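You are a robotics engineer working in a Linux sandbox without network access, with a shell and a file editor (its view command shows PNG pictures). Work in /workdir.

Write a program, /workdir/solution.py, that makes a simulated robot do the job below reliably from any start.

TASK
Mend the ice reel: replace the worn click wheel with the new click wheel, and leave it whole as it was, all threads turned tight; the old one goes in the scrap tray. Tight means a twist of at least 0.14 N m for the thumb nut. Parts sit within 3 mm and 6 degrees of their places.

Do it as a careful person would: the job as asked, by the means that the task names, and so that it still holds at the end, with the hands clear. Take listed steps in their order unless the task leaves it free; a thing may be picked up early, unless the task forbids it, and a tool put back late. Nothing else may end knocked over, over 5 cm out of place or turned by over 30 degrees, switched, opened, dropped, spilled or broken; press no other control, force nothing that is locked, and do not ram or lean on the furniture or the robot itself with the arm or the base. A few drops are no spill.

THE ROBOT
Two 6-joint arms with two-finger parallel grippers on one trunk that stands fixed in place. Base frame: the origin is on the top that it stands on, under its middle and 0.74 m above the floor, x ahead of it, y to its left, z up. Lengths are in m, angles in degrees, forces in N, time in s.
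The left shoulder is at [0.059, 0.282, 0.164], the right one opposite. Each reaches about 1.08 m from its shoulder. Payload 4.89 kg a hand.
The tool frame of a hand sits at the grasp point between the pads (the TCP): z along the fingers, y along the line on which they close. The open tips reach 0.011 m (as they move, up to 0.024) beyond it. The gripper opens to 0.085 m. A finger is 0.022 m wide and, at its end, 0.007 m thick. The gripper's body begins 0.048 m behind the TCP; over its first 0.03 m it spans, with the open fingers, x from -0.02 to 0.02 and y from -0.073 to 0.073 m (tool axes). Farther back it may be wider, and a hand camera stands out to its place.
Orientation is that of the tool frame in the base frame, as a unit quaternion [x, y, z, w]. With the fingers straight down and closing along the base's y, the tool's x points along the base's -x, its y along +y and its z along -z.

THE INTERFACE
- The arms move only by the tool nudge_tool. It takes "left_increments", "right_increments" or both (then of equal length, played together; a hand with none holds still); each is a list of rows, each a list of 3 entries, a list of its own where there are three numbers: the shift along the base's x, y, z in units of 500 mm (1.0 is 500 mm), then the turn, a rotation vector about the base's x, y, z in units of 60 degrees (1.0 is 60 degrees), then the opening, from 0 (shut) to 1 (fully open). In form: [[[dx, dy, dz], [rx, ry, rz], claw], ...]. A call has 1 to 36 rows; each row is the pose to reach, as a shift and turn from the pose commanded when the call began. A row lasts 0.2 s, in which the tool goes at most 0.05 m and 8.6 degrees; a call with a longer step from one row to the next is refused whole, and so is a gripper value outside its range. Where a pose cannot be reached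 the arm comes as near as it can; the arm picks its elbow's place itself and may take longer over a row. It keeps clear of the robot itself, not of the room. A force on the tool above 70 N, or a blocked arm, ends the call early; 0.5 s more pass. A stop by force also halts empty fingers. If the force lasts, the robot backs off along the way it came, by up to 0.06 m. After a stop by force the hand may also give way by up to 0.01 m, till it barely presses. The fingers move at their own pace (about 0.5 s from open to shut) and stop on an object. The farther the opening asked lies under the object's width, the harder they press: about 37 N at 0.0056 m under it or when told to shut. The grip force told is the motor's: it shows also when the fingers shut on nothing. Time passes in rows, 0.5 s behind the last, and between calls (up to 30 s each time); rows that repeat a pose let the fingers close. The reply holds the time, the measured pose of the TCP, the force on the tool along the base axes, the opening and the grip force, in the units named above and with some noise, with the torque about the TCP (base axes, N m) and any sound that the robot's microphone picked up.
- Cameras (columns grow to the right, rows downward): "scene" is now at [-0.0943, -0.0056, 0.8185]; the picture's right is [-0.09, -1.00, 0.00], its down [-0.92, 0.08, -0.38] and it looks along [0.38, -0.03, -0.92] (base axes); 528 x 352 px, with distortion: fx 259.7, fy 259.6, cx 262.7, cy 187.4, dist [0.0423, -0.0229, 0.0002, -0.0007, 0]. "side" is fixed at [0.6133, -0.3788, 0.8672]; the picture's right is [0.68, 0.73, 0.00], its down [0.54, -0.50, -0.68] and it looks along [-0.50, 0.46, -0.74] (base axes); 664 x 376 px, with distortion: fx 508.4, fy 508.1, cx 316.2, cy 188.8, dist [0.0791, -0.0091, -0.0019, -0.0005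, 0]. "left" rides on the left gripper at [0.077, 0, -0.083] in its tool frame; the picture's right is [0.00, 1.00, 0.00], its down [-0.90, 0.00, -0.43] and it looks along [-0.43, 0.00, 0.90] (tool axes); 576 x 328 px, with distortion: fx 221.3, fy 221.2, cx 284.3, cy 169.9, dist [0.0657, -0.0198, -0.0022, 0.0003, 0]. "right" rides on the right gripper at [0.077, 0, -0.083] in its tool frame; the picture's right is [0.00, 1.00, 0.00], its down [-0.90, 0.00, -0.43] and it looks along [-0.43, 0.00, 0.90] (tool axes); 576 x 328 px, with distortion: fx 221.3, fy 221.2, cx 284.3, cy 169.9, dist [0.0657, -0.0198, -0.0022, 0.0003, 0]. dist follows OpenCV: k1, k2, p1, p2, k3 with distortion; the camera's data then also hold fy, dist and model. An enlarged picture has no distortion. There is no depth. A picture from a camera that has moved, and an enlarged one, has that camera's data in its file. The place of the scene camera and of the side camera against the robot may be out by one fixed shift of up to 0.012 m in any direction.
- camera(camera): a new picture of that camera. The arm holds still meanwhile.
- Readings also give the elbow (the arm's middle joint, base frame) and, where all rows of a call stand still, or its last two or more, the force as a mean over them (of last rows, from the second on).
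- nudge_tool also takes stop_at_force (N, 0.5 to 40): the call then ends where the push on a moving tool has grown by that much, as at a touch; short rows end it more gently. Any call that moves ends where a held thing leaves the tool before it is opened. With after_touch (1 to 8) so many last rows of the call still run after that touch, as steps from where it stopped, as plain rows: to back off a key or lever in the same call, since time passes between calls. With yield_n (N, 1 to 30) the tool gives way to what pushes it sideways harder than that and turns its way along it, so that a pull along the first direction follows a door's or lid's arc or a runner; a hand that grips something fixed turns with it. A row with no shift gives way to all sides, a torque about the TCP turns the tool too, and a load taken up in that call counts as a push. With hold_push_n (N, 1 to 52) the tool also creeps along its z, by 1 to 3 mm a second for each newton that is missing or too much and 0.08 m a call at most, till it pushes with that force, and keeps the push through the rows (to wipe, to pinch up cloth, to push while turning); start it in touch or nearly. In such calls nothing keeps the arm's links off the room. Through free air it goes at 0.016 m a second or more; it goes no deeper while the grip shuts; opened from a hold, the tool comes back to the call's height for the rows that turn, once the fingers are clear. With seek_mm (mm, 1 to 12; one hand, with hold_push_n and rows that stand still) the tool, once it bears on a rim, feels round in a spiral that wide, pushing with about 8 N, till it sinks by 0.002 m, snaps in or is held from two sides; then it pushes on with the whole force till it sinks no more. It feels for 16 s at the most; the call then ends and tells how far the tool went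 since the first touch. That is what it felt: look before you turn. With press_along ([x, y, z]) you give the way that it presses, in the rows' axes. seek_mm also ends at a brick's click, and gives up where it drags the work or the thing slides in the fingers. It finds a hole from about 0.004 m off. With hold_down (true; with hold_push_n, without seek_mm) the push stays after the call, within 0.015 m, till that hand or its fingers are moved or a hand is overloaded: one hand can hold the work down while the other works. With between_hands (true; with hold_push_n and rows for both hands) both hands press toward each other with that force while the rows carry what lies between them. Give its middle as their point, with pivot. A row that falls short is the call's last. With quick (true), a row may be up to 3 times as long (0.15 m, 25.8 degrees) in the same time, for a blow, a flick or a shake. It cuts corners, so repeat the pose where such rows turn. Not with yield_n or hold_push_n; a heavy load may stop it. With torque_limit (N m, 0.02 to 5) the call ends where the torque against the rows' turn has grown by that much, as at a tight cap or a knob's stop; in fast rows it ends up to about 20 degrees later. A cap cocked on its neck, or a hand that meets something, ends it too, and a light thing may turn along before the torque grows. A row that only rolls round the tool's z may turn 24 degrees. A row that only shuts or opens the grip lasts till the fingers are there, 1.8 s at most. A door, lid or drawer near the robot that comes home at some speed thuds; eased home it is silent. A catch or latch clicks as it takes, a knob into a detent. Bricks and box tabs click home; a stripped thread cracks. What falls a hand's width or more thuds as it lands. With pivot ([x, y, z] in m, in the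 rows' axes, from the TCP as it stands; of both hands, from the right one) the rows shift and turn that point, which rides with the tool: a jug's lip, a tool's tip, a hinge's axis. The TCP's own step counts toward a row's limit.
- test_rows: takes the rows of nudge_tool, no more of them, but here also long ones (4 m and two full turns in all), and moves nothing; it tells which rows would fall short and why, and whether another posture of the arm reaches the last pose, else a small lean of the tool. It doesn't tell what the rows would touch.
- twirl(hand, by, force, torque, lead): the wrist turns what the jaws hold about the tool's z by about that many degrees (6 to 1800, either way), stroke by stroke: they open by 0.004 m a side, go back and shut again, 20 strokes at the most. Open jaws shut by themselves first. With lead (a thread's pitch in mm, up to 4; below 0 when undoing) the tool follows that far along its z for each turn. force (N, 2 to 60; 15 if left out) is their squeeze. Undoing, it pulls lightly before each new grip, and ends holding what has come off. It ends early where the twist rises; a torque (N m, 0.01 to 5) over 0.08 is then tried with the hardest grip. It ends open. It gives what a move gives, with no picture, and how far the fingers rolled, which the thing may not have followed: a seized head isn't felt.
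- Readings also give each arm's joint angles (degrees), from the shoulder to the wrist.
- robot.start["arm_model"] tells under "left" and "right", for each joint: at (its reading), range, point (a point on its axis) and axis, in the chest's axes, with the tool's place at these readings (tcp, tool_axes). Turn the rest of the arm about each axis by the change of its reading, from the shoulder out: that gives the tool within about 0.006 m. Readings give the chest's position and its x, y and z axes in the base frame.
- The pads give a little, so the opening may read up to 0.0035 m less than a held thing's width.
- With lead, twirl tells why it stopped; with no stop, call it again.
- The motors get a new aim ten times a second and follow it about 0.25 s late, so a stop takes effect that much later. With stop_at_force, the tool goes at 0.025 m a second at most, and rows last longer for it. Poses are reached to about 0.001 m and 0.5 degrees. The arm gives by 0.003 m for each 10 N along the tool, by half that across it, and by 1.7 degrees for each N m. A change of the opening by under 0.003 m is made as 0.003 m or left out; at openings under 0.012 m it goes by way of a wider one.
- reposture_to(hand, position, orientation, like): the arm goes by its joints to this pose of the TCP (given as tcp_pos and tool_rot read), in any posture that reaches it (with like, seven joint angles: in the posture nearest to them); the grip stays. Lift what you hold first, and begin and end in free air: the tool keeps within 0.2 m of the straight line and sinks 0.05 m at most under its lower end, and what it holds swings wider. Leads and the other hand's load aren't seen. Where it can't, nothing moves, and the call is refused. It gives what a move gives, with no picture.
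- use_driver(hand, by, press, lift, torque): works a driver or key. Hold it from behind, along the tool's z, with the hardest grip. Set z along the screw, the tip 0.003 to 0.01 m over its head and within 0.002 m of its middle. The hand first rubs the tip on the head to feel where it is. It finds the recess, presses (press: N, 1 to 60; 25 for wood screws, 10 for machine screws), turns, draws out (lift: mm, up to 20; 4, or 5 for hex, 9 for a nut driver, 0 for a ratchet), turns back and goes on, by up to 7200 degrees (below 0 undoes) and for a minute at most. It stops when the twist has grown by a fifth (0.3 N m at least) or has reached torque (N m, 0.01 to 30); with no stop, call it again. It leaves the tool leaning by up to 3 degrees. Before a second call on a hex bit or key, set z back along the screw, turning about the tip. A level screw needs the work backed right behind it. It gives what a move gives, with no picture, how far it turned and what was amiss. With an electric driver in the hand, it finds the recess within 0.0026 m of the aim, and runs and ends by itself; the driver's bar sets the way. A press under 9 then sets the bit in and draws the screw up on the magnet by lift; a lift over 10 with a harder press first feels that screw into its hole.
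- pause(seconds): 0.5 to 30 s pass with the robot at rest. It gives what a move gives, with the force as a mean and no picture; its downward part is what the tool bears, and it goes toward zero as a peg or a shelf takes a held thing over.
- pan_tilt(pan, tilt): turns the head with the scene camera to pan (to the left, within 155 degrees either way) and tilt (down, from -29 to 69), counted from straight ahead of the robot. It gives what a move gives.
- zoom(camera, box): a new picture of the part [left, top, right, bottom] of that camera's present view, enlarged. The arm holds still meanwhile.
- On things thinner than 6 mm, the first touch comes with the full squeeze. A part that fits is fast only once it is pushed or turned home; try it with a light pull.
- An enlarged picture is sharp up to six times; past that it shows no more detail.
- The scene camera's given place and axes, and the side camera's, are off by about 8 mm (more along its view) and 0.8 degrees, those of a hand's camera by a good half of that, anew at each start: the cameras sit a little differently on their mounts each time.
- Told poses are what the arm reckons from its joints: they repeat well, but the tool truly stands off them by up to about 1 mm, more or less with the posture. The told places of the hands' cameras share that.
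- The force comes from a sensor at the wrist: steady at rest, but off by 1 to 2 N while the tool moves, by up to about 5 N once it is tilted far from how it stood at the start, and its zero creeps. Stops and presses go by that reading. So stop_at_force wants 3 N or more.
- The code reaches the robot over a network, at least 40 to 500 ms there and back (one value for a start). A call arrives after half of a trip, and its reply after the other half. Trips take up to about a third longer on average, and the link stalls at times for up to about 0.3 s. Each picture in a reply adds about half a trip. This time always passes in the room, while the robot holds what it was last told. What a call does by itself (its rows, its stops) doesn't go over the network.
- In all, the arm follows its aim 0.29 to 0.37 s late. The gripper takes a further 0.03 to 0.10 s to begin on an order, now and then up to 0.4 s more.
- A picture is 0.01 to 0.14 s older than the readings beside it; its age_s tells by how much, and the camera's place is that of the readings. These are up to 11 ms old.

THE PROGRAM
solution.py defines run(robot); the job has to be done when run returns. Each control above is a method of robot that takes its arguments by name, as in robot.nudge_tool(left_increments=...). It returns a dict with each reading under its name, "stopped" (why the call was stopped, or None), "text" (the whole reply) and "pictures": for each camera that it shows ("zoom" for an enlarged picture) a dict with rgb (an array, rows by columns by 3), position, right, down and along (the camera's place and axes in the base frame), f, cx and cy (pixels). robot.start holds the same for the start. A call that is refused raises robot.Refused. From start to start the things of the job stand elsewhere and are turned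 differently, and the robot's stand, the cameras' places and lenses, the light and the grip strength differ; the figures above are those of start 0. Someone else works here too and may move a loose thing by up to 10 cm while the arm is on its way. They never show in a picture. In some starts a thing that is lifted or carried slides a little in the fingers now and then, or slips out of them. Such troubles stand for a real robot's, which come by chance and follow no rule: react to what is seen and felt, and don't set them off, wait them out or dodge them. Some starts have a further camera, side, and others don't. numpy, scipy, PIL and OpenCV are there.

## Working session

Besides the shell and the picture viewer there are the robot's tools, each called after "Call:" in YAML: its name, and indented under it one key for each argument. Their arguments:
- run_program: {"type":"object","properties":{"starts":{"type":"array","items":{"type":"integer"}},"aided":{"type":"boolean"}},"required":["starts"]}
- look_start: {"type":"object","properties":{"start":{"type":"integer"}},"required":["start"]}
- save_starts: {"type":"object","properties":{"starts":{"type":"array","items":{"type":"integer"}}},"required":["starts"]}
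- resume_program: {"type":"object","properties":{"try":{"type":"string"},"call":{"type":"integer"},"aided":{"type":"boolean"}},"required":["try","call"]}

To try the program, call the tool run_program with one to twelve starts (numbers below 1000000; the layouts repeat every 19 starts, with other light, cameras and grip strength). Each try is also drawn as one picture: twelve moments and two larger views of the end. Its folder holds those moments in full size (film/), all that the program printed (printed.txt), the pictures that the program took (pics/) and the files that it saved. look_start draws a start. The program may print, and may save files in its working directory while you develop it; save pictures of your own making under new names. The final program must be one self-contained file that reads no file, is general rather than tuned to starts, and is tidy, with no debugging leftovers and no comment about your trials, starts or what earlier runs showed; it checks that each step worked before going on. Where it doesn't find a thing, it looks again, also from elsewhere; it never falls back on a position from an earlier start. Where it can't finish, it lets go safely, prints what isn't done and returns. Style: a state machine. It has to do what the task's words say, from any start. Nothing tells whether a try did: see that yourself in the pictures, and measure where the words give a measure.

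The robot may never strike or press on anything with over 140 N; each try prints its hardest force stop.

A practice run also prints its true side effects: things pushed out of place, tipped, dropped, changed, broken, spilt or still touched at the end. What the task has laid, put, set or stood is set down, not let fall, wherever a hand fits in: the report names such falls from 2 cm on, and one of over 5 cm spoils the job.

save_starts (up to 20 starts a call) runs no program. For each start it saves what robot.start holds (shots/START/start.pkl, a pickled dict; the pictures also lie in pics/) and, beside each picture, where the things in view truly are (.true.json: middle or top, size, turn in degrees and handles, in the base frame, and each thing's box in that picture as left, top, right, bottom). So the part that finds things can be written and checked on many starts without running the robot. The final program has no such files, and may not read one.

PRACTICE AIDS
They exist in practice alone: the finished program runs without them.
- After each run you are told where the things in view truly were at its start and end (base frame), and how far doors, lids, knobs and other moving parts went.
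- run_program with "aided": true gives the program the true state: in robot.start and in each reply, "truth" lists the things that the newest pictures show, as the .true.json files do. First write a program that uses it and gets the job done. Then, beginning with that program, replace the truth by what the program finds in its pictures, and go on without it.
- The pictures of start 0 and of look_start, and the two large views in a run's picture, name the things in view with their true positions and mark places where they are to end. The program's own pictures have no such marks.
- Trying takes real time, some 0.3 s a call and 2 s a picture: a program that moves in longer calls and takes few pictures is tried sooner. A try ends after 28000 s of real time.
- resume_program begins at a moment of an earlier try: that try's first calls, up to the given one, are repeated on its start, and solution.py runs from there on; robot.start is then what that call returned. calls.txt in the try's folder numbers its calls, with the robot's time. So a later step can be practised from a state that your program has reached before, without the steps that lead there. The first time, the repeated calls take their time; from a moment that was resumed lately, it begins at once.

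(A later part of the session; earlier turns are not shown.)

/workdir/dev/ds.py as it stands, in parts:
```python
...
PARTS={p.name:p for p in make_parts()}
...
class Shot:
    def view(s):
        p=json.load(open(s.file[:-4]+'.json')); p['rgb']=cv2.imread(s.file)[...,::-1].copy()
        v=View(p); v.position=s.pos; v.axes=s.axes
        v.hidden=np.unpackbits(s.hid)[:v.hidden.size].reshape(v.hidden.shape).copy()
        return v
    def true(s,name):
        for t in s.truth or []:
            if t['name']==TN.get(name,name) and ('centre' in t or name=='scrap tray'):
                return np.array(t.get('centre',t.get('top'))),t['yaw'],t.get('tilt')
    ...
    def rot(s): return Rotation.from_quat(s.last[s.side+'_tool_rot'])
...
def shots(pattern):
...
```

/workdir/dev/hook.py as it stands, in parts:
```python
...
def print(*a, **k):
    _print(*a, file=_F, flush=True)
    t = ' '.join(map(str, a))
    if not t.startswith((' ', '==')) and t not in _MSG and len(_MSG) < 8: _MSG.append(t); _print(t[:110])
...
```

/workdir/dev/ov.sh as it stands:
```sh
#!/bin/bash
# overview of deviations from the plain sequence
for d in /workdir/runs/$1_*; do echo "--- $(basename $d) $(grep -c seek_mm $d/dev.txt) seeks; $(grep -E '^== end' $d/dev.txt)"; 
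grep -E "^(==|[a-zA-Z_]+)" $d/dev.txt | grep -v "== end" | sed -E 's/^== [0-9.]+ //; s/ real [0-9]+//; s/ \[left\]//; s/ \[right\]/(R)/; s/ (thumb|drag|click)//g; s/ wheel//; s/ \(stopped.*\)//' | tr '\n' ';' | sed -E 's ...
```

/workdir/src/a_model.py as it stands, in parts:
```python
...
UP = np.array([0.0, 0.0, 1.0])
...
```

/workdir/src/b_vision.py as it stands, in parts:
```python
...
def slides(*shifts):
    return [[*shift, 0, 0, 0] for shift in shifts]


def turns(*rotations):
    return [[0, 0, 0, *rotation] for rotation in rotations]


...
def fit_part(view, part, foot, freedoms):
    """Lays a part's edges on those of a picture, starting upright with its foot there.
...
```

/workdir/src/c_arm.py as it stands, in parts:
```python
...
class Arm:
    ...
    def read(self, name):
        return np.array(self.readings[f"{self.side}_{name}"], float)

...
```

Call:
run_program:
  starts: [1143,1180,1181,1182,1183,1184,1185,1186,1187,1188,1189,1190]
  aided: true

```text
start 1143: the program ran to its end; ended at 754 s after 228 calls; force stops 0; side effects: none; picture: runs/017_start1143/film.png
truly, at the start (base frame, m): new click wheel middle [0.261, -0.237, 0.005], turned 33.0 degrees; reel spool middle [0.33, -0.03, 0.069], turned -90.0 degrees; drag collar middle [0.33, -0.03, 0.079], turned -90.0 degrees; thumb nut middle [0.33, -0.03, 0.093], turned -90.0 degrees; scrap tray top [0.32, -0.37, 0.004], turned -90.0 degrees; reel leaflet middle [0.595, -0.143, 0.133], turned -84.0 degrees; scrap tray middle [0.32, -0.37, 0.012], turned -90.0 degrees
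truly, at the end (base frame, m): new click wheel middle [0.33, -0.03, 0.047], turned -10.0 degrees; reel spool middle [0.33, -0.03, 0.069], turned -90.0 degrees; drag collar middle [0.33, -0.03, 0.079], turned -90.0 degrees; thumb nut middle [0.33, -0.03, 0.093], turned 8.0 degrees; worn click wheel middle [0.317, -0.373, 0.009], turned -113.0 degrees; scrap tray top [0.32, -0.37, 0.004], turned -90.0 degrees
The reel is mended, and its thumb nut is tight with 0.22 N m.

start 1180: the program ran to its end; ended at 759 s after 222 calls; force stops 0; side effects: none; picture: runs/017_start1180/film.png
truly, at the start (base frame, m): new click wheel middle [0.304, 0.008, 0.005], turned 97.0 degrees; reel spool middle [0.23, 0.02, 0.069], turned -90.0 degrees; drag collar middle [0.23, 0.02, 0.079], turned -90.0 degrees; thumb nut middle [0.23, 0.02, 0.093], turned -90.0 degrees; scrap tray top [0.22, -0.32, 0.004], turned -90.0 degrees; reel leaflet middle [0.487, 0.073, 0.133], turned -81.0 degrees
truly, at the end (base frame, m): new click wheel middle [0.23, 0.02, 0.047], turned -29.0 degrees; reel spool middle [0.23, 0.02, 0.069], turned -89.0 degrees; drag collar middle [0.23, 0.02, 0.079], turned -90.0 degrees; thumb nut middle [0.23, 0.02, 0.093], turned -8.0 degrees; worn click wheel middle [0.219, -0.31, 0.009], turned -112.0 degrees; scrap tray top [0.22, -0.32, 0.004], turned -90.0 degrees; reel leaflet middle [0.487, 0.073, 0.133], turned -81.0 degrees
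truly, parts that move: tackle window right casement turns from 0 (shut) to 60 (open) degrees: 0 at the start, 0 to 0 on the way, 0 at the end
The reel is mended, and its thumb nut is tight with 0.24 N m.

start 1181: the program ran to its end; ended at 790 s after 246 calls; force stops 0; side effects: none; picture: runs/017_start1181/film.png
truly, at the start (base frame, m): new click wheel middle [0.261, -0.237, 0.005], turned 33.0 degrees; reel spool middle [0.33, -0.03, 0.069], turned -90.0 degrees; drag collar middle [0.33, -0.03, 0.079], turned -90.0 degrees; thumb nut middle [0.33, -0.03, 0.093], turned -90.0 degrees; scrap tray top [0.32, -0.37, 0.004], turned -90.0 degrees; reel leaflet middle [0.595, -0.143, 0.133], turned -84.0 degrees; scrap tray middle [0.32, -0.37, 0.012], turned -90.0 degrees
truly, at the end (base frame, m): new click wheel middle [0.33, -0.03, 0.047], turned 10.0 degrees; reel spool middle [0.33, -0.03, 0.069], turned -89.0 degrees; drag collar middle [0.33, -0.03, 0.079], turned -90.0 degrees; thumb nut middle [0.33, -0.03, 0.093], turned 10.0 degrees; worn click wheel middle [0.318, -0.367, 0.009], turned -45.0 degrees; scrap tray top [0.32, -0.37, 0.004], turned -90.0 degrees
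grasp: the fingers did not shut on the new click wheel
The reel is mended, and its thumb nut is tight with 0.21 N m.

start 1182: the program ran to its end; ended at 796 s after 224 calls; force stops 0; side effects: none; picture: runs/017_start1182/film.png
truly, at the start (base frame, m): new click wheel middle [0.302, -0.257, 0.005], turned 125.0 degrees; reel spool middle [0.23, 0.02, 0.069], turned -90.0 degrees; drag collar middle [0.23, 0.02, 0.079], turned -90.0 degrees; thumb nut middle [0.23, 0.02, 0.093], turned -90.0 degrees; scrap tray top [0.345, -0.039, 0.004], turned 100.0 degrees; reel leaflet middle [0.545, 0.045, 0.133], turned -88.0 degrees; tackle window right casement middle [0.819, -0.469, 0.648], turned to 0.0 degrees (shut 0.0, open 60.0); scrap tray middle [0.345, -0.039, 0.012], turned 100.0 degrees; lake window left casement middle [0.819, -0.031, 0.648], turned to 0.0 degrees (shut 0.0, open 60.0)
truly, at the end (base frame, m): new click wheel middle [0.23, 0.02, 0.047], turned 91.0 degrees; reel spool middle [0.23, 0.02, 0.069], turned -88.0 degrees; drag collar middle [0.23, 0.02, 0.079], turned -90.0 degrees; thumb nut middle [0.23, 0.02, 0.093], turned 9.0 degrees; worn click wheel middle [0.343, -0.04, 0.009], turned -37.0 degrees; scrap tray top [0.345, -0.039, 0.004], turned 100.0 degrees; reel leaflet middle [0.545, 0.045, 0.133], turned -88.0 degrees
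truly, parts that move: tackle window right casement turns from 0 (shut) to 60 (open) degrees: 0 at the start, 0 to 0 on the way, 0 at the end; lake window left casement turns from 0 (shut) to 60 (open) degrees: 0 at the start, 0 to 0 on the way, 0 at the end
The reel is mended, and its thumb nut is tight with 0.27 N m.

start 1183: the program ran to its end; ended at 827 s after 235 calls; force stops 0; side effects: none; picture: runs/017_start1183/film.png
truly, at the start (base frame, m): new click wheel middle [0.346, -0.246, 0.005], turned 142.0 degrees; reel spool middle [0.28, -0.13, 0.069], turned -90.0 degrees; drag collar middle [0.28, -0.13, 0.079], turned -90.0 degrees; thumb nut middle [0.28, -0.13, 0.093], turned -90.0 degrees; scrap tray top [0.27, -0.47, 0.004], turned -90.0 degrees; reel leaflet middle [0.507, -0.087, 0.133], turned -90.0 degrees; scrap tray middle [0.27, -0.47, 0.012], turned -90.0 degrees
truly, at the end (base frame, m): new click wheel middle [0.28, -0.13, 0.047], turned 31.0 degrees; reel spool middle [0.28, -0.13, 0.069], turned -89.0 degrees; drag collar middle [0.28, -0.13, 0.079], turned -89.0 degrees; thumb nut middle [0.28, -0.13, 0.093], turned -16.0 degrees; worn click wheel middle [0.268, -0.458, 0.009], turned -76.0 degrees; scrap tray top [0.27, -0.47, 0.004], turned -90.0 degrees; reel leaflet middle [0.507, -0.087, 0.133], turned -90.0 degrees
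The reel is mended, and its thumb nut is tight with 0.24 N m.

start 1184: the program ran to its end; ended at 801 s after 244 calls; force stops 0; side effects: none; picture: runs/017_start1184/film.png
truly, at the start (base frame, m): new click wheel middle [0.401, -0.008, 0.005], turned -94.0 degrees; reel spool middle [0.33, 0.02, 0.069], turned -90.0 degrees; drag collar middle [0.33, 0.02, 0.079], turned -90.0 degrees; thumb nut middle [0.33, 0.02, 0.093], turned -90.0 degrees; scrap tray top [0.388, -0.134, 0.004], turned -173.0 degrees; reel leaflet middle [0.608, 0.013, 0.133], turned -87.0 degrees; scrap tray middle [0.388, -0.134, 0.012], turned -173.0 degrees
truly, at the end (base frame, m): new click wheel middle [0.33, 0.02, 0.047], turned 171.0 degrees; reel spool middle [0.33, 0.02, 0.069], turned -89.0 degrees; drag collar middle [0.33, 0.019, 0.079], turned -90.0 degrees; thumb nut middle [0.33, 0.02, 0.093], turned -16.0 degrees; worn click wheel middle [0.394, -0.133, 0.009], turned -81.0 degrees; scrap tray top [0.388, -0.134, 0.004], turned -173.0 degrees; reel leaflet middle [0.608, 0.013, 0.133], turned -87.0 degrees
The reel is mended, and its thumb nut is tight with 0.21 N m.

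start 1185: the program ran to its end; ended at 824 s after 237 calls; force stops 0; side effects: none; picture: runs/017_start1185/film.png
truly, at the start (base frame, m): new click wheel middle [0.399, -0.232, 0.005], turned 96.0 degrees; reel spool middle [0.28, 0.02, 0.069], turned -90.0 degrees; drag collar middle [0.28, 0.02, 0.079], turned -90.0 degrees; thumb nut middle [0.28, 0.02, 0.093], turned -90.0 degrees; scrap tray top [0.27, -0.32, 0.004], turned -90.0 degrees; reel leaflet middle [0.492, 0.059, 0.133], turned -94.0 degrees
truly, at the end (base frame, m): new click wheel middle [0.28, 0.02, 0.047], turned 50.0 degrees; reel spool middle [0.28, 0.02, 0.069], turned -90.0 degrees; drag collar middle [0.28, 0.02, 0.079], turned -89.0 degrees; thumb nut middle [0.28, 0.02, 0.093], turned 6.0 degrees; worn click wheel middle [0.269, -0.325, 0.009], turned -112.0 degrees; scrap tray top [0.27, -0.32, 0.004], turned -90.0 degrees; reel leaflet middle [0.492, 0.059, 0.133], turned -94.0 degrees
The reel is mended, and its thumb nut is tight with 0.21 N m.

start 1186: the program ran to its end; ended at 749 s after 226 calls; force stops 0; side effects: none; picture: runs/017_start1186/film.png
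truly, at the start (base frame, m): new click wheel middle [0.372, -0.174, 0.005], turned -23.0 degrees; reel spool middle [0.28, 0.02, 0.069], turned -90.0 degrees; drag collar middle [0.28, 0.02, 0.079], turned -90.0 degrees; thumb nut middle [0.28, 0.02, 0.093], turned -90.0 degrees; scrap tray top [0.27, -0.32, 0.004], turned -90.0 degrees; reel leaflet middle [0.541, 0.049, 0.133], turned -98.0 degrees
truly, at the end (base frame, m): new click wheel middle [0.28, 0.02, 0.047], turned 10.0 degrees; reel spool middle [0.28, 0.02, 0.069], turned -88.0 degrees; drag collar middle [0.28, 0.019, 0.079], turned -90.0 degrees; thumb nut middle [0.28, 0.02, 0.093], turned 11.0 degrees; worn click wheel middle [0.272, -0.324, 0.009], turned -112.0 degrees; scrap tray top [0.27, -0.32, 0.004], turned -90.0 degrees; reel leaflet middle [0.541, 0.049, 0.133], turned -98.0 degrees
truly, parts that move: lake window left casement turns from 0 (shut) to 60 (open) degrees: 0 at the start, 0 to 0 on the way, 0 at the end; tackle window right casement turns from 0 (shut) to 60 (open) degrees: 0 at the start, 0 to 0 on the way, 0 at the end
The reel is mended, and its thumb nut is tight with 0.24 N m.

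start 1187: the program ran to its end; ended at 858 s after 270 calls; force stops 0; side effects: none; picture: runs/017_start1187/film.png
truly, at the start (base frame, m): new click wheel middle [0.171, -0.341, 0.005], turned 155.0 degrees; reel spool middle [0.23, -0.08, 0.069], turned -90.0 degrees; drag collar middle [0.23, -0.08, 0.079], turned -90.0 degrees; thumb nut middle [0.23, -0.08, 0.093], turned -90.0 degrees; scrap tray top [0.322, -0.327, 0.004], turned -74.0 degrees; reel leaflet middle [0.488, 0.025, 0.133], turned -103.0 degrees; tackle window right casement middle [0.819, -0.569, 0.648], turned to 0.0 degrees (shut 0.0, open 60.0); scrap tray middle [0.322, -0.327, 0.012], turned -74.0 degrees
truly, at the end (base frame, m): reel spool middle [0.23, -0.08, 0.069], turned -90.0 degrees; drag collar middle [0.23, -0.08, 0.079], turned -87.0 degrees; thumb nut middle [0.23, -0.08, 0.093], turned 1.0 degrees; worn click wheel middle [0.321, -0.325, 0.009], turned -13.0 degrees; scrap tray top [0.322, -0.327, 0.004], turned -74.0 degrees; reel leaflet middle [0.488, 0.025, 0.133], turned -103.0 degrees; lake window right casement middle [0.819, 0.281, 0.648], turned to 0.0 degrees (shut 0.0, open 60.0)
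truly, parts that move: tackle window right casement turns from 0 (shut) to 60 (open) degrees: 0 at the start, 0 to 0 on the way, 0 at the end; lake window left casement turns from 0 (shut) to 60 (open) degrees: 0 at the start, 0 to 0 on the way, 0 at the end; lake window right casement turns from 0 (shut) to 60 (open) degrees: 0 at the start, 0 to 0 on the way, 0 at the end
grasp: the fingers did not shut on the drag collar
The reel is mended, and its thumb nut is tight with 0.27 N m.

start 1188: the program ran to its end; ended at 878 s after 241 calls; force stops 0; side effects: none; picture: runs/017_start1188/film.png
truly, at the start (base frame, m): new click wheel middle [0.468, -0.088, 0.005], turned -36.0 degrees; reel spool middle [0.33, -0.08, 0.069], turned -90.0 degrees; drag collar middle [0.33, -0.08, 0.079], turned -90.0 degrees; thumb nut middle [0.33, -0.08, 0.093], turned -90.0 degrees; scrap tray top [0.397, -0.256, 0.004], turned -35.0 degrees; reel leaflet middle [0.626, -0.152, 0.133], turned -88.0 degrees
truly, at the end (base frame, m): new click wheel middle [0.33, -0.08, 0.047], turned -89.0 degrees; reel spool middle [0.33, -0.08, 0.069], turned -88.0 degrees; drag collar middle [0.33, -0.08, 0.079], turned -90.0 degrees; thumb nut middle [0.33, -0.08, 0.093], turned 14.0 degrees; worn click wheel middle [0.398, -0.256, 0.009], turned -102.0 degrees; scrap tray top [0.397, -0.256, 0.004], turned -35.0 degrees
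The reel is mended, and its thumb nut is tight with 0.21 N m.

start 1189: the program ran to its end; ended at 791 s after 243 calls; force stops 0; side effects: none; picture: runs/017_start1189/film.png
truly, at the start (base frame, m): new click wheel middle [0.276, 0.046, 0.005], turned 38.0 degrees; reel spool middle [0.33, -0.03, 0.069], turned -90.0 degrees; drag collar middle [0.33, -0.03, 0.079], turned -90.0 degrees; thumb nut middle [0.33, -0.03, 0.093], turned -90.0 degrees; scrap tray top [0.32, -0.37, 0.004], turned -90.0 degrees; reel leaflet middle [0.582, 0.006, 0.133], turned -100.0 degrees; scrap tray middle [0.32, -0.37, 0.012], turned -90.0 degrees
truly, at the end (base frame, m): new click wheel middle [0.33, -0.03, 0.047], turned -50.0 degrees; reel spool middle [0.33, -0.03, 0.069], turned -90.0 degrees; drag collar middle [0.33, -0.03, 0.079], turned -90.0 degrees; thumb nut middle [0.33, -0.03, 0.093], turned 17.0 degrees; worn click wheel middle [0.318, -0.373, 0.009], turned -113.0 degrees; scrap tray top [0.32, -0.37, 0.004], turned -90.0 degrees; reel leaflet middle [0.582, 0.006, 0.133], turned -100.0 degrees
The reel is mended, and its thumb nut is tight with 0.24 N m.

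start 1190: the program ran to its end; ended at 797 s after 257 calls; force stops 0; side effects: none; picture: runs/017_start1190/film.png
truly, at the start (base frame, m): new click wheel middle [0.425, -0.028, 0.005], turned 109.0 degrees; reel spool middle [0.33, -0.03, 0.069], turned -90.0 degrees; drag collar middle [0.33, -0.03, 0.079], turned -90.0 degrees; thumb nut middle [0.33, -0.03, 0.093], turned -90.0 degrees; scrap tray top [0.422, -0.222, 0.004], turned -32.0 degrees; reel leaflet middle [0.664, -0.044, 0.133], turned -89.0 degrees; scrap tray middle [0.422, -0.222, 0.012], turned -32.0 degrees
truly, at the end (base frame, m): new click wheel middle [0.33, -0.03, 0.047], turned 70.0 degrees; reel spool middle [0.33, -0.03, 0.069], turned -90.0 degrees; drag collar middle [0.33, -0.03, 0.079], turned -90.0 degrees; thumb nut middle [0.33, -0.03, 0.093], turned 18.0 degrees; worn click wheel middle [0.405, -0.214, 0.009], turned -100.0 degrees; scrap tray top [0.422, -0.222, 0.004], turned -32.0 degrees; reel leaflet middle [0.664, -0.044, 0.133], turned -89.0 degrees
The reel is mended, and its thumb nut is tight with 0.22 N m.
```

```bash
cd /workdir && dev/ov.sh 017 900
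```

```text
--- 017_start1143 0 seeks; == end real 899 pictures 43
S N C P W w p c n OK 0.22 N m.;

--- 017_start1180 1 seeks; == end real 901 pictures 43
S N C P W w p c n OK 0.24 N m.;

--- 017_start1181 0 seeks; == end real 936 pictures 48
S N C P W grasp new;grasp: the fingers did not shut on the new;recover new;locate new;w p c n OK 0.21 N m.;

--- 017_start1182 1 seeks; == end real 953 pictures 44
S N C P W w p c n OK 0.27 N m.;

--- 017_start1183 0 seeks; == end real 963 pictures 47
S N C P W grasp new;locate new;w p c n OK 0.24 N m.;

--- 017_start1184 0 seeks; == end real 961 pictures 43
S N C P W w p c n OK 0.21 N m.;

--- 017_start1185 0 seeks; == end real 969 pictures 43
S N C P W w p c n OK 0.21 N m.;

--- 017_start1186 0 seeks; == end real 900 pictures 43
S N C P W w p c n OK 0.24 N m.;

--- 017_start1187 1 seeks; == end real 1004 pictures 49
S N C P W grasp new;lift new;set_aside new;w p grasp collar;grasp: the fingers did not shut on the collar;recover collar;locate collar;c n OK 0.27 N m.;

--- 017_start1188 1 seeks; == end real 1024 pictures 44
S N C P W w p c n OK 0.21 N m.;

--- 017_start1189 0 seeks; == end real 920 pictures 43
S N C P W w p c n OK 0.24 N m.;

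--- 017_start1190 1 seeks; == end real 952 pictures 46
S N C P W w p grasp spool;lift spool;fit spool;c n OK 0.22 N m.;
```

```bash
cd /workdir && awk '/^== .* grasp new/{f=1} f' runs/017_start1187/dev.txt | cut -c1-230 | head -90
```

```text
== 436.8 grasp new click wheel [left] real 534
      test_rows left hand would fall short: row 6 (row 6: the arm would meet the robot's body; short by 0.019 m and 0.0 degrees; another posture of the arm reaches th
      test_rows left hand would fall short: row 9 (row 9: the arm would meet the robot's body; short by 0.019 m and 0.0 degrees; another posture of the arm reaches th
      test_rows left hand would fall short: row 6 (row 6: the arm would meet the robot's body; short by 0.019 m and 0.0 degrees; another posture of the arm reaches th
      test_rows left hand would fall short: row 9 (row 9: the arm would meet the robot's body; short by 0.019 m and 0.0 degrees; another posture of the arm reaches th
      test_rows left hand would fall short: row 8 (row 8: the arm would meet the robot's body; short by 0.019 m and 0.0 degrees; another posture of the arm reaches th
      test_rows left hand would fall short: row 11 (row 11: the arm would meet the robot's body; short by 0.019 m and 0.0 degrees; another posture of the arm reaches 
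    approach left [   0.1734   -0.3432    0.0259 -195.      -10.    ] of 30 merit 0.0057
    fit_part #29 new click wheel mid [ 0.1705 -0.3414  0.005 ] tilt 0.0 spin 11.5 m 0.54 true ([0.171, -0.341, 0.005], 155.0, 0)
    fit_part #29 new click wheel mid [ 0.1705 -0.3414  0.005 ] tilt 0.0 spin 11.7 m 0.54 true ([0.171, -0.341, 0.005], 155.0, 0)
    has_tone #29 new click wheel True
    has_tone #29 new click wheel True
      454.3 nudge_tool {'stop_at_force': 5.0} p [0.1737, -0.3421, 0.0257] F [0.0, 0.5, 0.5] Tz 0.03 w 0.0488 : 
== 456.3 lift new click wheel [left] real 561
      458.6 nudge_tool {'stop_at_force': 8.0} p [0.1735, -0.3419, 0.0657] F [-0.4, 0.1, -0.1] Tz 0.0 w 0.0374 : 
== 458.6 set_aside new click wheel [left] real 564
    approach left [  0.32    -0.2133   0.0257  90.     -10.    ] of 18 merit 0.0167
      472.6 nudge_tool {'stop_at_force': 5.0} p [0.3199, -0.2135, 0.0297] F [0.3, 0.7, 0.3] Tz 0.02 w 0.0374 : 
      474.7 nudge_tool {'stop_at_force': 5.0} p [0.3198, -0.2135, 0.0258] F [0.7, 0.8, 1.3] Tz 0.02 w 0.0374 : stopped in row 8 (left hand): touch
    fit_part #30 new click wheel mid [ 0.32   -0.2104  0.005 ] tilt 0.0 spin -3.9 m 0.53 true ([0.32, -0.21, 0.005], 79.0, 0)
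    fit_part #30 new click wheel mid [ 0.3199 -0.2105  0.005 ] tilt 0.0 spin -4.0 m 0.53 true ([0.32, -0.21, 0.005], 79.0, 0)
    has_tone #30 new click wheel True
    has_tone #30 new click wheel True
== 478.3 grasp new click wheel [left] real 594
    approach left [   0.32     -0.2104    0.0243 -105.        0.    ] of 30 merit 0.0159
    fit_part #31 new click wheel mid [ 0.3202 -0.2102  0.005 ] tilt 0.0 spin -4.3 m 0.51 true ([0.32, -0.21, 0.005], 79.0, 0)
    fit_part #31 new click wheel mid [ 0.3202 -0.2102  0.005 ] tilt 0.0 spin -4.3 m 0.50 true ([0.32, -0.21, 0.005], 79.0, 0)
    has_tone #31 new click wheel True
    has_tone #31 new click wheel True
      495.2 nudge_tool {'stop_at_force': 5.0} p [0.3201, -0.2106, 0.0245] F [0.6, 0.7, 1.2] Tz 0.02 w 0.0492 : 
== 497.1 lift new click wheel [left] real 620
      499.5 nudge_tool {'stop_at_force': 8.0} p [0.3197, -0.2101, 0.0641] F [0.1, 0.9, -0.3] Tz 0.01 w 0.0381 : 
== 499.5 fit new click wheel [left] real 623
    fit_part #32 new click wheel mid [ 0.2303 -0.08    0.1176] tilt 0.2 spin -9.5 m 0.55 true ([0.23, -0.08, 0.117], 94.0, 0)
    hold mm [ 0.4  0.  24.5] -> [ 0.4  0.  24.5] w 0.0381
      513.1 nudge_tool {'stop_at_force': 10.0} p [0.2302, -0.081, 0.1083] F [0.1, 0.9, 1.4] Tz 0.02 w 0.0381 : 
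      516.5 nudge_tool {'stop_at_force': 8.0} p [0.2302, -0.0806, 0.0692] F [0.6, 0.8, 0.4] Tz 0.02 w 0.0377 : 
      518.6 nudge_tool {'stop_at_force': 6.0} p [0.2299, -0.0805, 0.0664] F [0.5, 0.7, 1.4] Tz 0.01 w 0.0377 : stopped in row 8 (left hand): touch
    fit_part #33 new click wheel mid [ 0.2303 -0.0798  0.049 ] tilt 0.0 spin 6.7 m 0.34 true ([0.23, -0.08, 0.047], 90.0, 0)
    has_tone #33 new click wheel True
== 523.5 grasp spool [left] real 654
    approach left [  0.3499   0.2101   0.0208 -15.       0.    ] of 30 merit 0.0180
    fit_part #34 spool mid [0.3502 0.2102 0.011 ] tilt 0.0 spin 0.0 m 0.69 true ([0.35, 0.21, 0.017], -30.0, 0)
    fit_part #34 spool mid [0.3502 0.2102 0.011 ] tilt 0.0 spin 0.0 m 0.69 true ([0.35, 0.21, 0.017], -30.0, 0)
    has_tone #34 spool True
    has_tone #34 spool True
    fit_part #34 crank knob mid [0.3688 0.1988 0.028 ] tilt 0.0 spin 0.0 m 0.22 true None
    knob_heading #34 -31.372091540585856 true ([0.35, 0.21, 0.017], -30.0, 0)
      537.0 nudge_tool {'stop_at_force': 5.0} p [0.3502, 0.2101, 0.0208] F [-0.3, 0.8, 0.9] Tz 0.02 w 0.0696 : 
== 539.0 lift spool [left] real 672
      541.3 nudge_tool {'stop_at_force': 8.0} p [0.3504, 0.2103, 0.0605] F [0.4, 1.1, 0.0] Tz -0.01 w 0.0581 : 
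== 541.3 fit spool [left] real 674
    fit_part #35 spool mid [ 0.2298 -0.0808  0.122 ] tilt 0.8 spin 0.0 m 0.54 true ([0.229, -0.08, 0.128], -90.0, 0)
    hold mm [-0.   0.  20.8] -> [-0.   0.  20.8] w 0.0581
      550.6 nudge_tool {'stop_at_force': 10.0} p [0.2299, -0.0804, 0.1047] F [0.4, 0.6, 0.9] Tz 0.03 w 0.0581 : 
      553.4 nudge_tool {'stop_at_force': 8.0} p [0.2298, -0.0805, 0.0758] F [0.3, 0.8, 0.4] Tz 0.02 w 0.0581 : 
      555.4 nudge_tool {'stop_at_force': 6.0} p [0.2297, -0.0808, 0.0731] F [0.3, 0.5, 1.2] Tz 0.0 w 0.0581 : stopped in row 7 (left hand): touch
    fit_part #36 spool mid [ 0.2301 -0.0804  0.0627] tilt 0.0 spin 0.0 m 0.53 true ([0.23, -0.08, 0.069], -90.0, 0)
    has_tone #36 spool True
    fit_part #36 crank knob mid [ 0.2296 -0.1027  0.0797] tilt 0.0 spin 0.0 m 0.36 true None
    knob_heading #36 -91.27771995495829 true ([0.23, -0.08, 0.069], -90.0, 0)
== 560.1 grasp drag collar [left] real 698
    approach left [  0.3198   0.0153   0.0251 -45.       0.    ] of 30 merit 0.0180
    fit_part #37 drag collar mid [0.3199 0.0153 0.0055] tilt 0.0 spin 0.0 m 0.52 true ([0.32, 0.015, 0.005], -30.0, 0)
    fit_part #37 drag collar mid [0.3199 0.0153 0.0055] tilt 0.0 spin 0.0 m 0.52 true ([0.32, 0.015, 0.005], -30.0, 0)
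    has_tone #37 drag collar True
    has_tone #37 drag collar True
      571.3 nudge_tool {'stop_at_force': 5.0} p [0.3204, 0.0155, 0.0251] F [0.3, 0.6, 1.1] Tz 0.01 w 0.0389 : 
grasp: the fingers did not shut on the drag collar
== 573.5 recover drag collar [left] real 711
== 578.9 locate drag collar [left] real 715
    fit_part #38 drag collar mid [ 0.2303 -0.0808  0.094 ] tilt 0.0 spin 0.0 m 0.11 true ([0.296, -0.041, 0.005], -26.0, 0)
    fit_part #40 drag collar mid [ 0.2962 -0.0408  0.0055] tilt 0.0 spin 0.0 m 0.42 true ([0.296, -0.041, 0.005], -26.0, 0)
    fit_part #40 drag collar mid [ 0.2962 -0.0408  0.0055] tilt 0.0 spin 0.0 m 0.42 true ([0.296, -0.041, 0.005], -26.0, 0)
    has_tone #40 drag collar True
    has_tone #40 drag collar True
== 590.0 grasp drag collar [left] real 729
    approach left [ 0.2962 -0.0408  0.0251  0.      0.    ] of 30 merit 0.0103
    fit_part #41 drag collar mid [ 0.2958 -0.0408  0.0055] tilt 0.0 spin 0.0 m 0.43 true ([0.296, -0.041, 0.005], -26.0, 0)
    fit_part #41 drag collar mid [ 0.2958 -0.0408  0.0055] tilt 0.0 spin 0.0 m 0.43 true ([0.296, -0.041, 0.005], -26.0, 0)
    has_tone #41 drag collar True
    has_tone #41 drag collar True
      603.4 nudge_tool {'stop_at_force': 5.0} p [0.2954, -0.0413, 0.025] F [-0.1, 0.6, 0.9] Tz 0.02 w 0.0389 : 
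== 605.3 lift drag collar [left] real 743
      607.7 nudge_tool {'stop_at_force': 8.0} p [0.2952, -0.0413, 0.0652] F [0.2, 0.6, -0.1] Tz -0.01 w 0.0278 : 
== 607.7 fit drag collar [left] real 745
    fit_part #42 drag collar mid [ 0.2294 -0.0806  0.1176] tilt 0.6 spin 0.0 m 0.54 true ([0.23, -0.081, 0.117], -86.0, 0)
    hold mm [-0.5  0.  25. ] -> [-0.5  0.  25. ] w 0.0278
      620.9 nudge_tool {'stop_at_force': 10.0} p [0.2296, -0.0802, 0.1182] F [0.1, 1.8, 1.2] Tz 0.02 w 0.0278 : stopped in row 11 (left hand): touch
      624.5 nudge_tool {'hold_push_n': 8, 'seek_mm': 4} p [0.2296, -0.0798, 0.0991] F [-0.2, 1.2, 1.8] Tz 0.01 w 0.0278 : the left tool went since the first touch: [-0.0001, 0.0004, -0.0192] | stopped in row 2 (left hand): it sank
```

```bash
cd /workdir && awk '/^== .* grasp new/{f=1} f' runs/017_start1181/dev.txt | cut -c1-230 | head -30; echo ......; awk '/^== .* fit new/{f=1} f' runs/017_start1190/dev.txt | cut -c1-230 | sed -n 8,60p
```

```text
== 422.1 grasp new click wheel [left] real 524
    approach left [  0.2593  -0.2381   0.0243 -45.       0.    ] of 30 merit 0.0178
    fit_part #29 new click wheel mid [ 0.2606 -0.2379  0.005 ] tilt 0.0 spin -11.2 m 0.49 true ([0.261, -0.237, 0.005], 33.0, 0)
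    fit_part #29 new click wheel mid [ 0.2606 -0.238   0.005 ] tilt 0.0 spin -11.2 m 0.49 true ([0.261, -0.237, 0.005], 33.0, 0)
    has_tone #29 new click wheel True
    has_tone #29 new click wheel True
      433.9 nudge_tool {'stop_at_force': 5.0} p [0.2605, -0.2381, 0.0242] F [0.7, -0.4, 0.0] Tz 0.02 w 0.0487 : 
grasp: the fingers did not shut on the new click wheel
== 436.0 recover new click wheel [left] real 542
== 441.6 locate new click wheel [left] real 547
    fit_part #30 new click wheel mid [ 0.3296 -0.0304  0.0782] tilt 0.0 spin 0.6 m 0.19 true ([0.21, -0.288, 0.005], 32.0, 0)
    fit_part #32 new click wheel mid [ 0.317  -0.3678  0.009 ] tilt 0.0 spin -8.4 m 0.52 true ([0.21, -0.288, 0.005], 32.0, 0)
    fit_part #32 new click wheel mid [ 0.317  -0.3678  0.009 ] tilt 0.0 spin -8.2 m 0.52 true ([0.21, -0.288, 0.005], 32.0, 0)
    has_tone #32 new click wheel False
    has_tone #32 new click wheel False
    fit_part #33 new click wheel mid [ 0.2092 -0.2884  0.005 ] tilt 0.0 spin 8.5 m 0.68 true ([0.21, -0.288, 0.005], 32.0, 0)
    fit_part #33 new click wheel mid [ 0.2092 -0.2885  0.005 ] tilt 0.0 spin -11.5 m 0.68 true ([0.21, -0.288, 0.005], 32.0, 0)
    has_tone #33 new click wheel True
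    has_tone #33 new click wheel True
== 454.3 grasp new click wheel [left] real 569
    approach left [  0.2092  -0.2884   0.0243 -60.       0.    ] of 30 merit 0.0179
    fit_part #34 new click wheel mid [ 0.2093 -0.2886  0.005 ] tilt 0.0 spin -11.5 m 0.60 true ([0.21, -0.288, 0.005], 32.0, 0)
    fit_part #34 new click wheel mid [ 0.2093 -0.2885  0.005 ] tilt 0.0 spin -11.5 m 0.60 true ([0.21, -0.288, 0.005], 32.0, 0)
    has_tone #34 new click wheel True
    has_tone #34 new click wheel True
      467.3 nudge_tool {'stop_at_force': 5.0} p [0.2099, -0.2889, 0.0241] F [0.7, -0.3, 0.7] Tz 0.03 w 0.0493 : 
== 469.2 lift new click wheel [left] real 583
      471.4 nudge_tool {'stop_at_force': 8.0} p [0.2097, -0.2886, 0.0643] F [1.2, -0.5, -0.9] Tz 0.02 w 0.038 : 
== 471.4 fit new click wheel [left] real 586
    fit_part #35 new click wheel mid [ 0.3297 -0.0304  0.117 ] tilt 0.1 spin -2.3 m 0.55 true ([0.33, -0.03, 0.117], 1.0, 0)
......
    has_tone #31 new click wheel True
== 458.3 grasp spool [left] real 572
    approach left [  0.2004   0.0751   0.0208 -45.       0.    ] of 30 merit 0.0180
    fit_part #32 spool mid [0.2003 0.0745 0.011 ] tilt 0.0 spin 0.0 m 0.67 true ([0.2, 0.074, 0.017], -105.0, 0)
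    fit_part #32 spool mid [0.2004 0.0746 0.011 ] tilt 0.0 spin 0.0 m 0.67 true ([0.2, 0.074, 0.017], -105.0, 0)
    has_tone #32 spool True
    has_tone #32 spool True
    fit_part #32 crank knob mid [0.1935 0.0531 0.028 ] tilt 0.0 spin 0.0 m 0.35 true None
    knob_heading #32 -107.63773083525639 true ([0.2, 0.074, 0.017], -105.0, 0)
      470.9 nudge_tool {'stop_at_force': 5.0} p [0.2005, 0.0752, 0.0211] F [-0.3, -0.1, 0.7] Tz 0.0 w 0.0687 : 
== 472.8 lift spool [left] real 595
      475.1 nudge_tool {'stop_at_force': 8.0} p [0.2005, 0.0753, 0.0607] F [-0.3, 0.2, -0.1] Tz 0.01 w 0.058 : 
== 475.1 fit spool [left] real 598
    fit_part #33 spool mid [ 0.3307 -0.0285  0.1224] tilt 0.4 spin 0.0 m 0.59 true ([0.33, -0.029, 0.129], -84.0, 0)
    hold mm [-0.4 -0.  21.1] -> [-0.4 -0.  21.1] w 0.0573
      487.8 nudge_tool {'stop_at_force': 10.0} p [0.3299, -0.0291, 0.1056] F [0.1, -0.3, 0.2] Tz 0.03 w 0.0573 : 
      490.5 nudge_tool {'stop_at_force': 8.0} p [0.3301, -0.0296, 0.0769] F [-0.2, 0.1, 0.3] Tz 0.01 w 0.0573 : 
      492.6 nudge_tool {'stop_at_force': 6.0} p [0.33, -0.0295, 0.0734] F [0.0, 0.1, 1.0] Tz 0.03 w 0.0573 : stopped in row 7 (left hand): touch
    fit_part #34 spool mid [ 0.3306 -0.029   0.0612] tilt 0.0 spin 0.0 m 0.51 true ([0.33, -0.03, 0.069], -84.0, 0)
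    has_tone #34 spool True
    fit_part #34 crank knob mid [ 0.3333 -0.0513  0.0782] tilt 0.0 spin 0.0 m 0.25 true None
    knob_heading #34 -83.23445835255657 true ([0.33, -0.03, 0.069], -84.0, 0)
== 497.0 grasp spool [left] real 628
    approach left [  0.3304  -0.0295   0.0728 -45.       0.    ] of 22 merit 0.0088
    fit_part #35 spool mid [ 0.3305 -0.0291  0.0619] tilt 0.0 spin 0.0 m 0.53 true ([0.33, -0.03, 0.069], -84.0, 0)
    has_tone #35 spool True
    fit_part #35 crank knob mid [ 0.3331 -0.0515  0.0789] tilt 0.0 spin 0.0 m 0.27 true None
    knob_heading #35 -83.59878593530668 true ([0.33, -0.03, 0.069], -84.0, 0)
      506.0 nudge_tool {'stop_at_force': 5.0} p [0.3301, -0.0293, 0.0728] F [0.1, 0.0, 0.6] Tz 0.03 w 0.0692 : 
== 508.1 lift spool [left] real 643
      511.1 nudge_tool {'stop_at_force': 30.0} p [0.3299, -0.0292, 0.1186] F [0.2, -0.1, -0.5] Tz 0.0 w 0.058 : 
== 511.1 fit spool [left] real 649
    fit_part #36 spool mid [ 0.3301 -0.029   0.1224] tilt 0.1 spin -0.0 m 0.57 true ([0.329, -0.029, 0.128], -90.0, 0)
    hold mm [-0.3  0.  20.8] -> [-0.3  0.  20.8] w 0.058
      519.5 nudge_tool {'stop_at_force': 10.0} p [0.3307, -0.0296, 0.1052] F [0.1, 0.0, 0.2] Tz 0.03 w 0.058 : 
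      522.2 nudge_tool {'stop_at_force': 8.0} p [0.3303, -0.0296, 0.0761] F [0.2, 0.1, -0.1] Tz 0.02 w 0.058 : 
      524.2 nudge_tool {'stop_at_force': 6.0} p [0.3303, -0.0298, 0.0731] F [0.4, -0.1, 0.7] Tz 0.02 w 0.058 : stopped in row 7 (left hand): touch
    fit_part #37 spool mid [ 0.3306 -0.0292  0.0623] tilt 0.0 spin 0.0 m 0.53 true ([0.33, -0.03, 0.069], -90.0, 0)
    has_tone #37 spool True
    fit_part #37 crank knob mid [ 0.3305 -0.0517  0.0793] tilt 0.0 spin 0.0 m 0.27 true None
    knob_heading #37 -90.17693897476707 true ([0.33, -0.03, 0.069], -90.0, 0)
== 528.7 grasp drag collar [left] real 674
    approach left [  0.4399   0.0606   0.0251 -30.       0.    ] of 30 merit 0.0180
    fit_part #38 drag collar mid [0.4401 0.0604 0.0055] tilt 0.0 spin 0.0 m 0.55 true ([0.44, 0.06, 0.005], -30.0, 0)
    fit_part #38 drag collar mid [0.4401 0.0604 0.0055] tilt 0.0 spin 0.0 m 0.55 true ([0.44, 0.06, 0.005], -30.0, 0)
    has_tone #38 drag collar True
    has_tone #38 drag collar True
      539.8 nudge_tool {'stop_at_force': 5.0} p [0.4403, 0.0599, 0.0253] F [0.1, 0.0, 0.5] Tz 0.02 w 0.0388 : 
== 541.7 lift drag collar [left] real 688
      544.0 nudge_tool {'stop_at_force': 8.0} p [0.4402, 0.0601, 0.0648] F [-0.1, 0.2, 0.0] Tz 0.0 w 0.0265 : 
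== 544.0 fit drag collar [left] real 692
    fit_part #39 drag collar mid [ 0.3306 -0.033   0.1134] tilt 1.4 spin -0.0 m 0.40 true ([0.33, -0.03, 0.117], -90.0, 0)
    hold mm [ 0.4  0.  25.3] -> [-2.8  0.4 29.5] w 0.0265
```

```bash
cd /workdir && awk '/^== .* fit drag/{f=1} f' runs/017_start1190/dev.txt | cut -c1-250 | head -12; echo; grep -B1 -H "hold mm" runs/01[4-7]_*/dev.txt | python3 -c "
import sys,re,numpy as np
L=[l for l in sys.stdin.read().split('\n') if l!='--']
n=0
for a,b in zip(L,L[1:]):
    if 'hold mm' in b:
        m=re.search(r'hold mm \[(.*?)\] -> \[(.*?)\] w (.*)',b); x=np.array(m.group(1).split(),float); y=np.array(m.group(2).split(),float)
        n+=1
        if np.abs(x-y).max()>0.1: print(b.split('/')[1], x,y,m.group(3), '|', a.split('fit_part')[-1][:150])
print(n)
"
```

```text
== 544.0 fit drag collar [left] real 692
    fit_part #39 drag collar mid [ 0.3306 -0.033   0.1134] tilt 1.4 spin -0.0 m 0.40 true ([0.33, -0.03, 0.117], -90.0, 0)
    hold mm [ 0.4  0.  25.3] -> [-2.8  0.4 29.5] w 0.0265
      557.6 nudge_tool {'stop_at_force': 10.0} p [0.3306, -0.0288, 0.1181] F [-1.0, -3.5, -0.7] Tz 0.04 w 0.0265 : stopped in row 15 (left hand): touch
      562.4 nudge_tool {'hold_push_n': 8, 'seek_mm': 4} p [0.3303, -0.0295, 0.0992] F [-0.2, 0.0, 0.6] Tz 0.01 w 0.0265 : the left tool went since the first touch: [0.0003, -0.0006, -0.008] | stopped in row 2 (left hand): it sank and bears again, or 
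      563.3 nudge_tool {'stop_at_force': 6.0} p [0.3304, -0.0296, 0.0992] F [-0.2, 0.5, 2.7] Tz 0.01 w 0.0265 : 
    fit_part #40 drag collar mid [ 0.3308 -0.029   0.0794] tilt 0.0 spin 0.0 m 0.48 true ([0.33, -0.03, 0.079], -90.0, 0)
    has_tone #40 drag collar True
== 567.8 grasp thumb nut [left] real 724
    approach left [  0.2158  -0.0303   0.0271 -60.       0.    ] of 30 merit 0.0179
    fit_part #41 thumb nut mid [ 0.2155 -0.0301  0.008 ] tilt 0.0 spin 0.0 m 0.46 true ([0.215, -0.031, 0.008], -97.0, 0)
    fit_part #41 thumb nut mid [ 0.2156 -0.03    0.008 ] tilt 0.0 spin 0.0 m 0.46 true ([0.215, -0.031, 0.008], -97.0, 0)

015_start1147 [ 0.2  0.  21.5] [ 0.2  0.  32.3] 0.0576 |  #33 spool mid [0.2803 0.0202 0.1125] tilt 1.8 spin 0.0 m 0.54 true ([0.28, 0.02, 0.119], -91.0, 1)
016_start1161 [ 0.3 -0.  20.6] [ 6.  -0.   7.9] 0.0596 |  #59 spool mid [0.2303 0.0267 0.1356] tilt 2.7 spin 0.0 m 0.28 true ([0.231, 0.02, 0.123], -19.0, 166)
016_start1165 [-0.9  0.  25.7] [-2.3  0.  28.1] 0.0264 |  #72 drag collar mid [0.3306 0.02   0.1153] tilt 0.3 spin 0.0 m 0.48 true ([0.329, 0.02, 0.117], 46.0, 0)
017_start1182 [ 0.6  0.  20.7] [-0.1 -0.1 29.9] 0.0575 |  #25 spool mid [ 0.3653 -0.1808  0.0116] tilt 0.2 spin -0.0 m 0.59 true ([0.366, -0.18, 0.017], -106.0, 1)
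017_start1190 [ 0.4  0.  25.3] [-2.8  0.4 29.5] 0.0265 |  #39 drag collar mid [ 0.3306 -0.033   0.1134] tilt 1.4 spin -0.0 m 0.40 true ([0.33, -0.03, 0.117], -90.0, 0)
127
```

```bash
cd /workdir && cat dev/pp.py dev/ds.py; python3 dev/pp.py /tmp/a.png 2 1.0 017_start1190:39,40
```

```text
import glob, json, pickle, cv2, numpy as np, sys
sys.path.insert(0,'/workdir/dev')
from mont import mont
def files(run): return sorted((x for x in glob.glob(f'/workdir/runs/{run}/pics/*.png') if '/000_' not in x), key=lambda x:int(x.split('/')[-1].split('_')[0]))
if __name__=='__main__':
    # pp.py out cols scale run:n,n,n run:n...
    ims=[]
    for a in sys.argv[4:]:
        run,ns=a.split(':'); f=files(run)
        for n in ns.split(','):
            im=cv2.imread(f[int(n)-1]); cv2.putText(im,f'{run} #{n}',(3,16),0,0.55,(0,255,255),2); ims.append(im)
    mont(ims,sys.argv[1],int(sys.argv[2]),float(sys.argv[3]))
# dataset of views from logs
import sys, glob, json, pickle, cv2, numpy as np, os
sys.path.insert(0,'/workdir/dev')
from pp import files
from mont import mont
exec(open('/workdir/src/a_model.py').read()); exec(open('/workdir/src/b_vision.py').read())
np.set_printoptions(precision=4, suppress=True, linewidth=200)
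PARTS={p.name:p for p in make_parts()}
TN={'spool':'reel spool'}
class Shot:
    def view(s):
        p=json.load(open(s.file[:-4]+'.json')); p['rgb']=cv2.imread(s.file)[...,::-1].copy()
        v=View(p); v.position=s.pos; v.axes=s.axes
        v.hidden=np.unpackbits(s.hid)[:v.hidden.size].reshape(v.hidden.shape).copy()
        return v
    def true(s,name):
        for t in s.truth or []:
            if t['name']==TN.get(name,name) and ('centre' in t or name=='scrap tray'):
                return np.array(t.get('centre',t.get('top'))),t['yaw'],t.get('tilt')
    @property
    def tcp(s): return np.array(s.last[s.side+'_tcp_pos'])
    @property
    def rot(s): return Rotation.from_quat(s.last[s.side+'_tool_rot'])
    @property
    def width(s): return s.last[s.side+'_grip_width']
def shots(pattern):
    out=[]
    for d in sorted(glob.glob('/workdir/runs/'+pattern)):
        run=d.split('/')[-1]
        if not os.path.exists(d+'/log.pkl'): continue
        L=pickle.load(open(d+'/log.pkl','rb')); f=files(run)
        pics={e['n']:e for e in L if e['fn']=='pic'}
        for e in L:
            if e['fn']!='view': continue
            s=Shot(); s.run=run; s.n=e['n']; s.file=f[s.n-1]; s.pos=e['pos']; s.axes=e['axes']; s.hid=e['hidden']; s.mount=e['mount']
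            q=pics[s.n]; s.truth=q['truth']; s.state=q['state']; s.side=q['side']; s.last=q['last']; s.prev=q['prev']; s.told=q['told']
            s.zoom='zoom' in s.file
            s.calls=[c for c in L if c.get('n')==s.n and c['fn'] not in('pic','view')]
            out.append(s)
    return out
```

View /tmp/a.png

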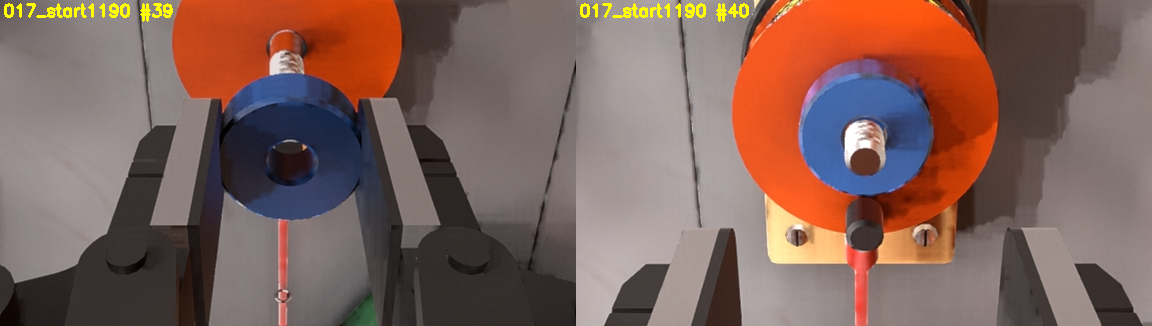

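```bash
cd /workdir && cat > dev/t11.py <<'E'
exec(open('/workdir/dev/ds.py').read())
import multiprocessing as mp
def one(s):
    out=[]
    for c in s.calls:
        if c['fn']=='fit_part' and s.state in('fit','start_thread','set_aside','scrap') and np.size(c['a'][2])==24:
            part=PARTS[c['a'][0]]; foot=c['a'][1]; v=s.view(); x,y,z=s.rot.as_matrix().T
            a=fit_part(v,part,foot,slides(0.001*x,0.0005*y,0.001*z)+turns(2*y))
            r=c['r']; t=s.true(part.name); tf=None
            if t: tf=t[0]-(0.017 if part.name=='spool' else part.height/2)*UP
            d=np.linalg.norm(r[0]-foot)
            out.append((s.run,s.n,part.name,round(r[3],2),round(a.match,2),round(d*1000,1),None if tf is None else round(np.linalg.norm(tf-foot)*1000,1)))
    return out
S=[s for s in shots('01[3-7]_*') if s.state in('fit','start_thread','set_aside','scrap')]
with mp.Pool(4) as p: R=[x for o in p.map(one,S) for x in o]
print(len(R))
for r in R:
    if r[5]>1.5 or r[3]-r[4]>0.03 or (r[6] or 0)>2: print(r)
E
nproc; time python3 dev/t11.py
```

```text
2
181
('013_start1', 33, 'new click wheel', 0.53, 0.53, np.float64(1.2), np.float64(2.4))
('013_start1', 39, 'new click wheel', 0.49, 0.49, np.float64(1.3), np.float64(2.7))
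('013_start1', 43, 'new click wheel', 0.51, 0.5, np.float64(1.9), np.float64(2.9))
('013_start1', 46, 'new click wheel', 0.51, 0.51, np.float64(1.3), np.float64(3.2))
('014_start10', 39, 'thumb nut', 0.41, 0.35, np.float64(3.5), np.float64(2.8))
('014_start14', 40, 'new click wheel', 0.55, 0.55, np.float64(1.7), np.float64(0.8))
('014_start14', 43, 'spool', 0.52, 0.19, np.float64(3.8), np.float64(3.9))
('014_start18', 39, 'thumb nut', 0.45, 0.45, np.float64(2.1), np.float64(2.1))
('014_start6', 35, 'spool', 0.46, 0.46, np.float64(1.7), np.float64(0.5))
('014_start6', 41, 'thumb nut', 0.39, 0.39, np.float64(2.0), np.float64(0.5))
('014_start8', 36, 'drag collar', 0.49, 0.49, np.float64(1.6), np.float64(0.9))
('015_start1140', 39, 'thumb nut', 0.4, 0.4, np.float64(1.6), np.float64(0.4))
('015_start1141', 30, 'new click wheel', 0.56, 0.56, np.float64(1.6), np.float64(0.7))
('015_start1141', 36, 'drag collar', 0.49, 0.49, np.float64(1.6), np.float64(1.1))
('015_start1143', 35, 'new click wheel', 0.38, 0.1, np.float64(1.7), np.float64(1.8))
('015_start1145', 36, 'drag collar', 0.49, 0.49, np.float64(1.9), np.float64(0.4))
('015_start1147', 33, 'spool', 0.54, 0.09, np.float64(10.8), np.float64(10.3))
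('016_start1161', 44, 'spool', 0.27, 0.19, np.float64(13.6), np.float64(9.0))
('016_start1161', 50, 'spool', 0.28, 0.16, np.float64(10.0), np.float64(6.4))
('016_start1161', 53, 'spool', 0.27, 0.17, np.float64(10.4), np.float64(6.3))
('016_start1161', 56, 'spool', 0.28, 0.17, np.float64(9.0), np.float64(6.0))
('016_start1161', 59, 'spool', 0.28, 0.18, np.float64(13.9), np.float64(6.1))
('016_start1161', 60, 'spool', 0.57, 0.38, np.float64(5.7), np.float64(15.9))
('016_start1165', 72, 'drag collar', 0.48, 0.47, np.float64(2.8), np.float64(0.8))
('016_start1173', 44, 'new click wheel', 0.49, 0.49, np.float64(1.7), np.float64(1.4))
('016_start1173', 60, 'spool', 0.58, 0.14, np.float64(15.4), np.float64(10.2))
('017_start1181', 44, 'thumb nut', 0.4, 0.4, np.float64(1.6), np.float64(1.2))
('017_start1182', 25, 'spool', 0.59, 0.1, np.float64(9.2), np.float64(9.8))
('017_start1190', 39, 'drag collar', 0.4, 0.47, np.float64(5.3), np.float64(0.7))
real	0m46.181s
user	1m21.115s
sys	0m1.243s
```

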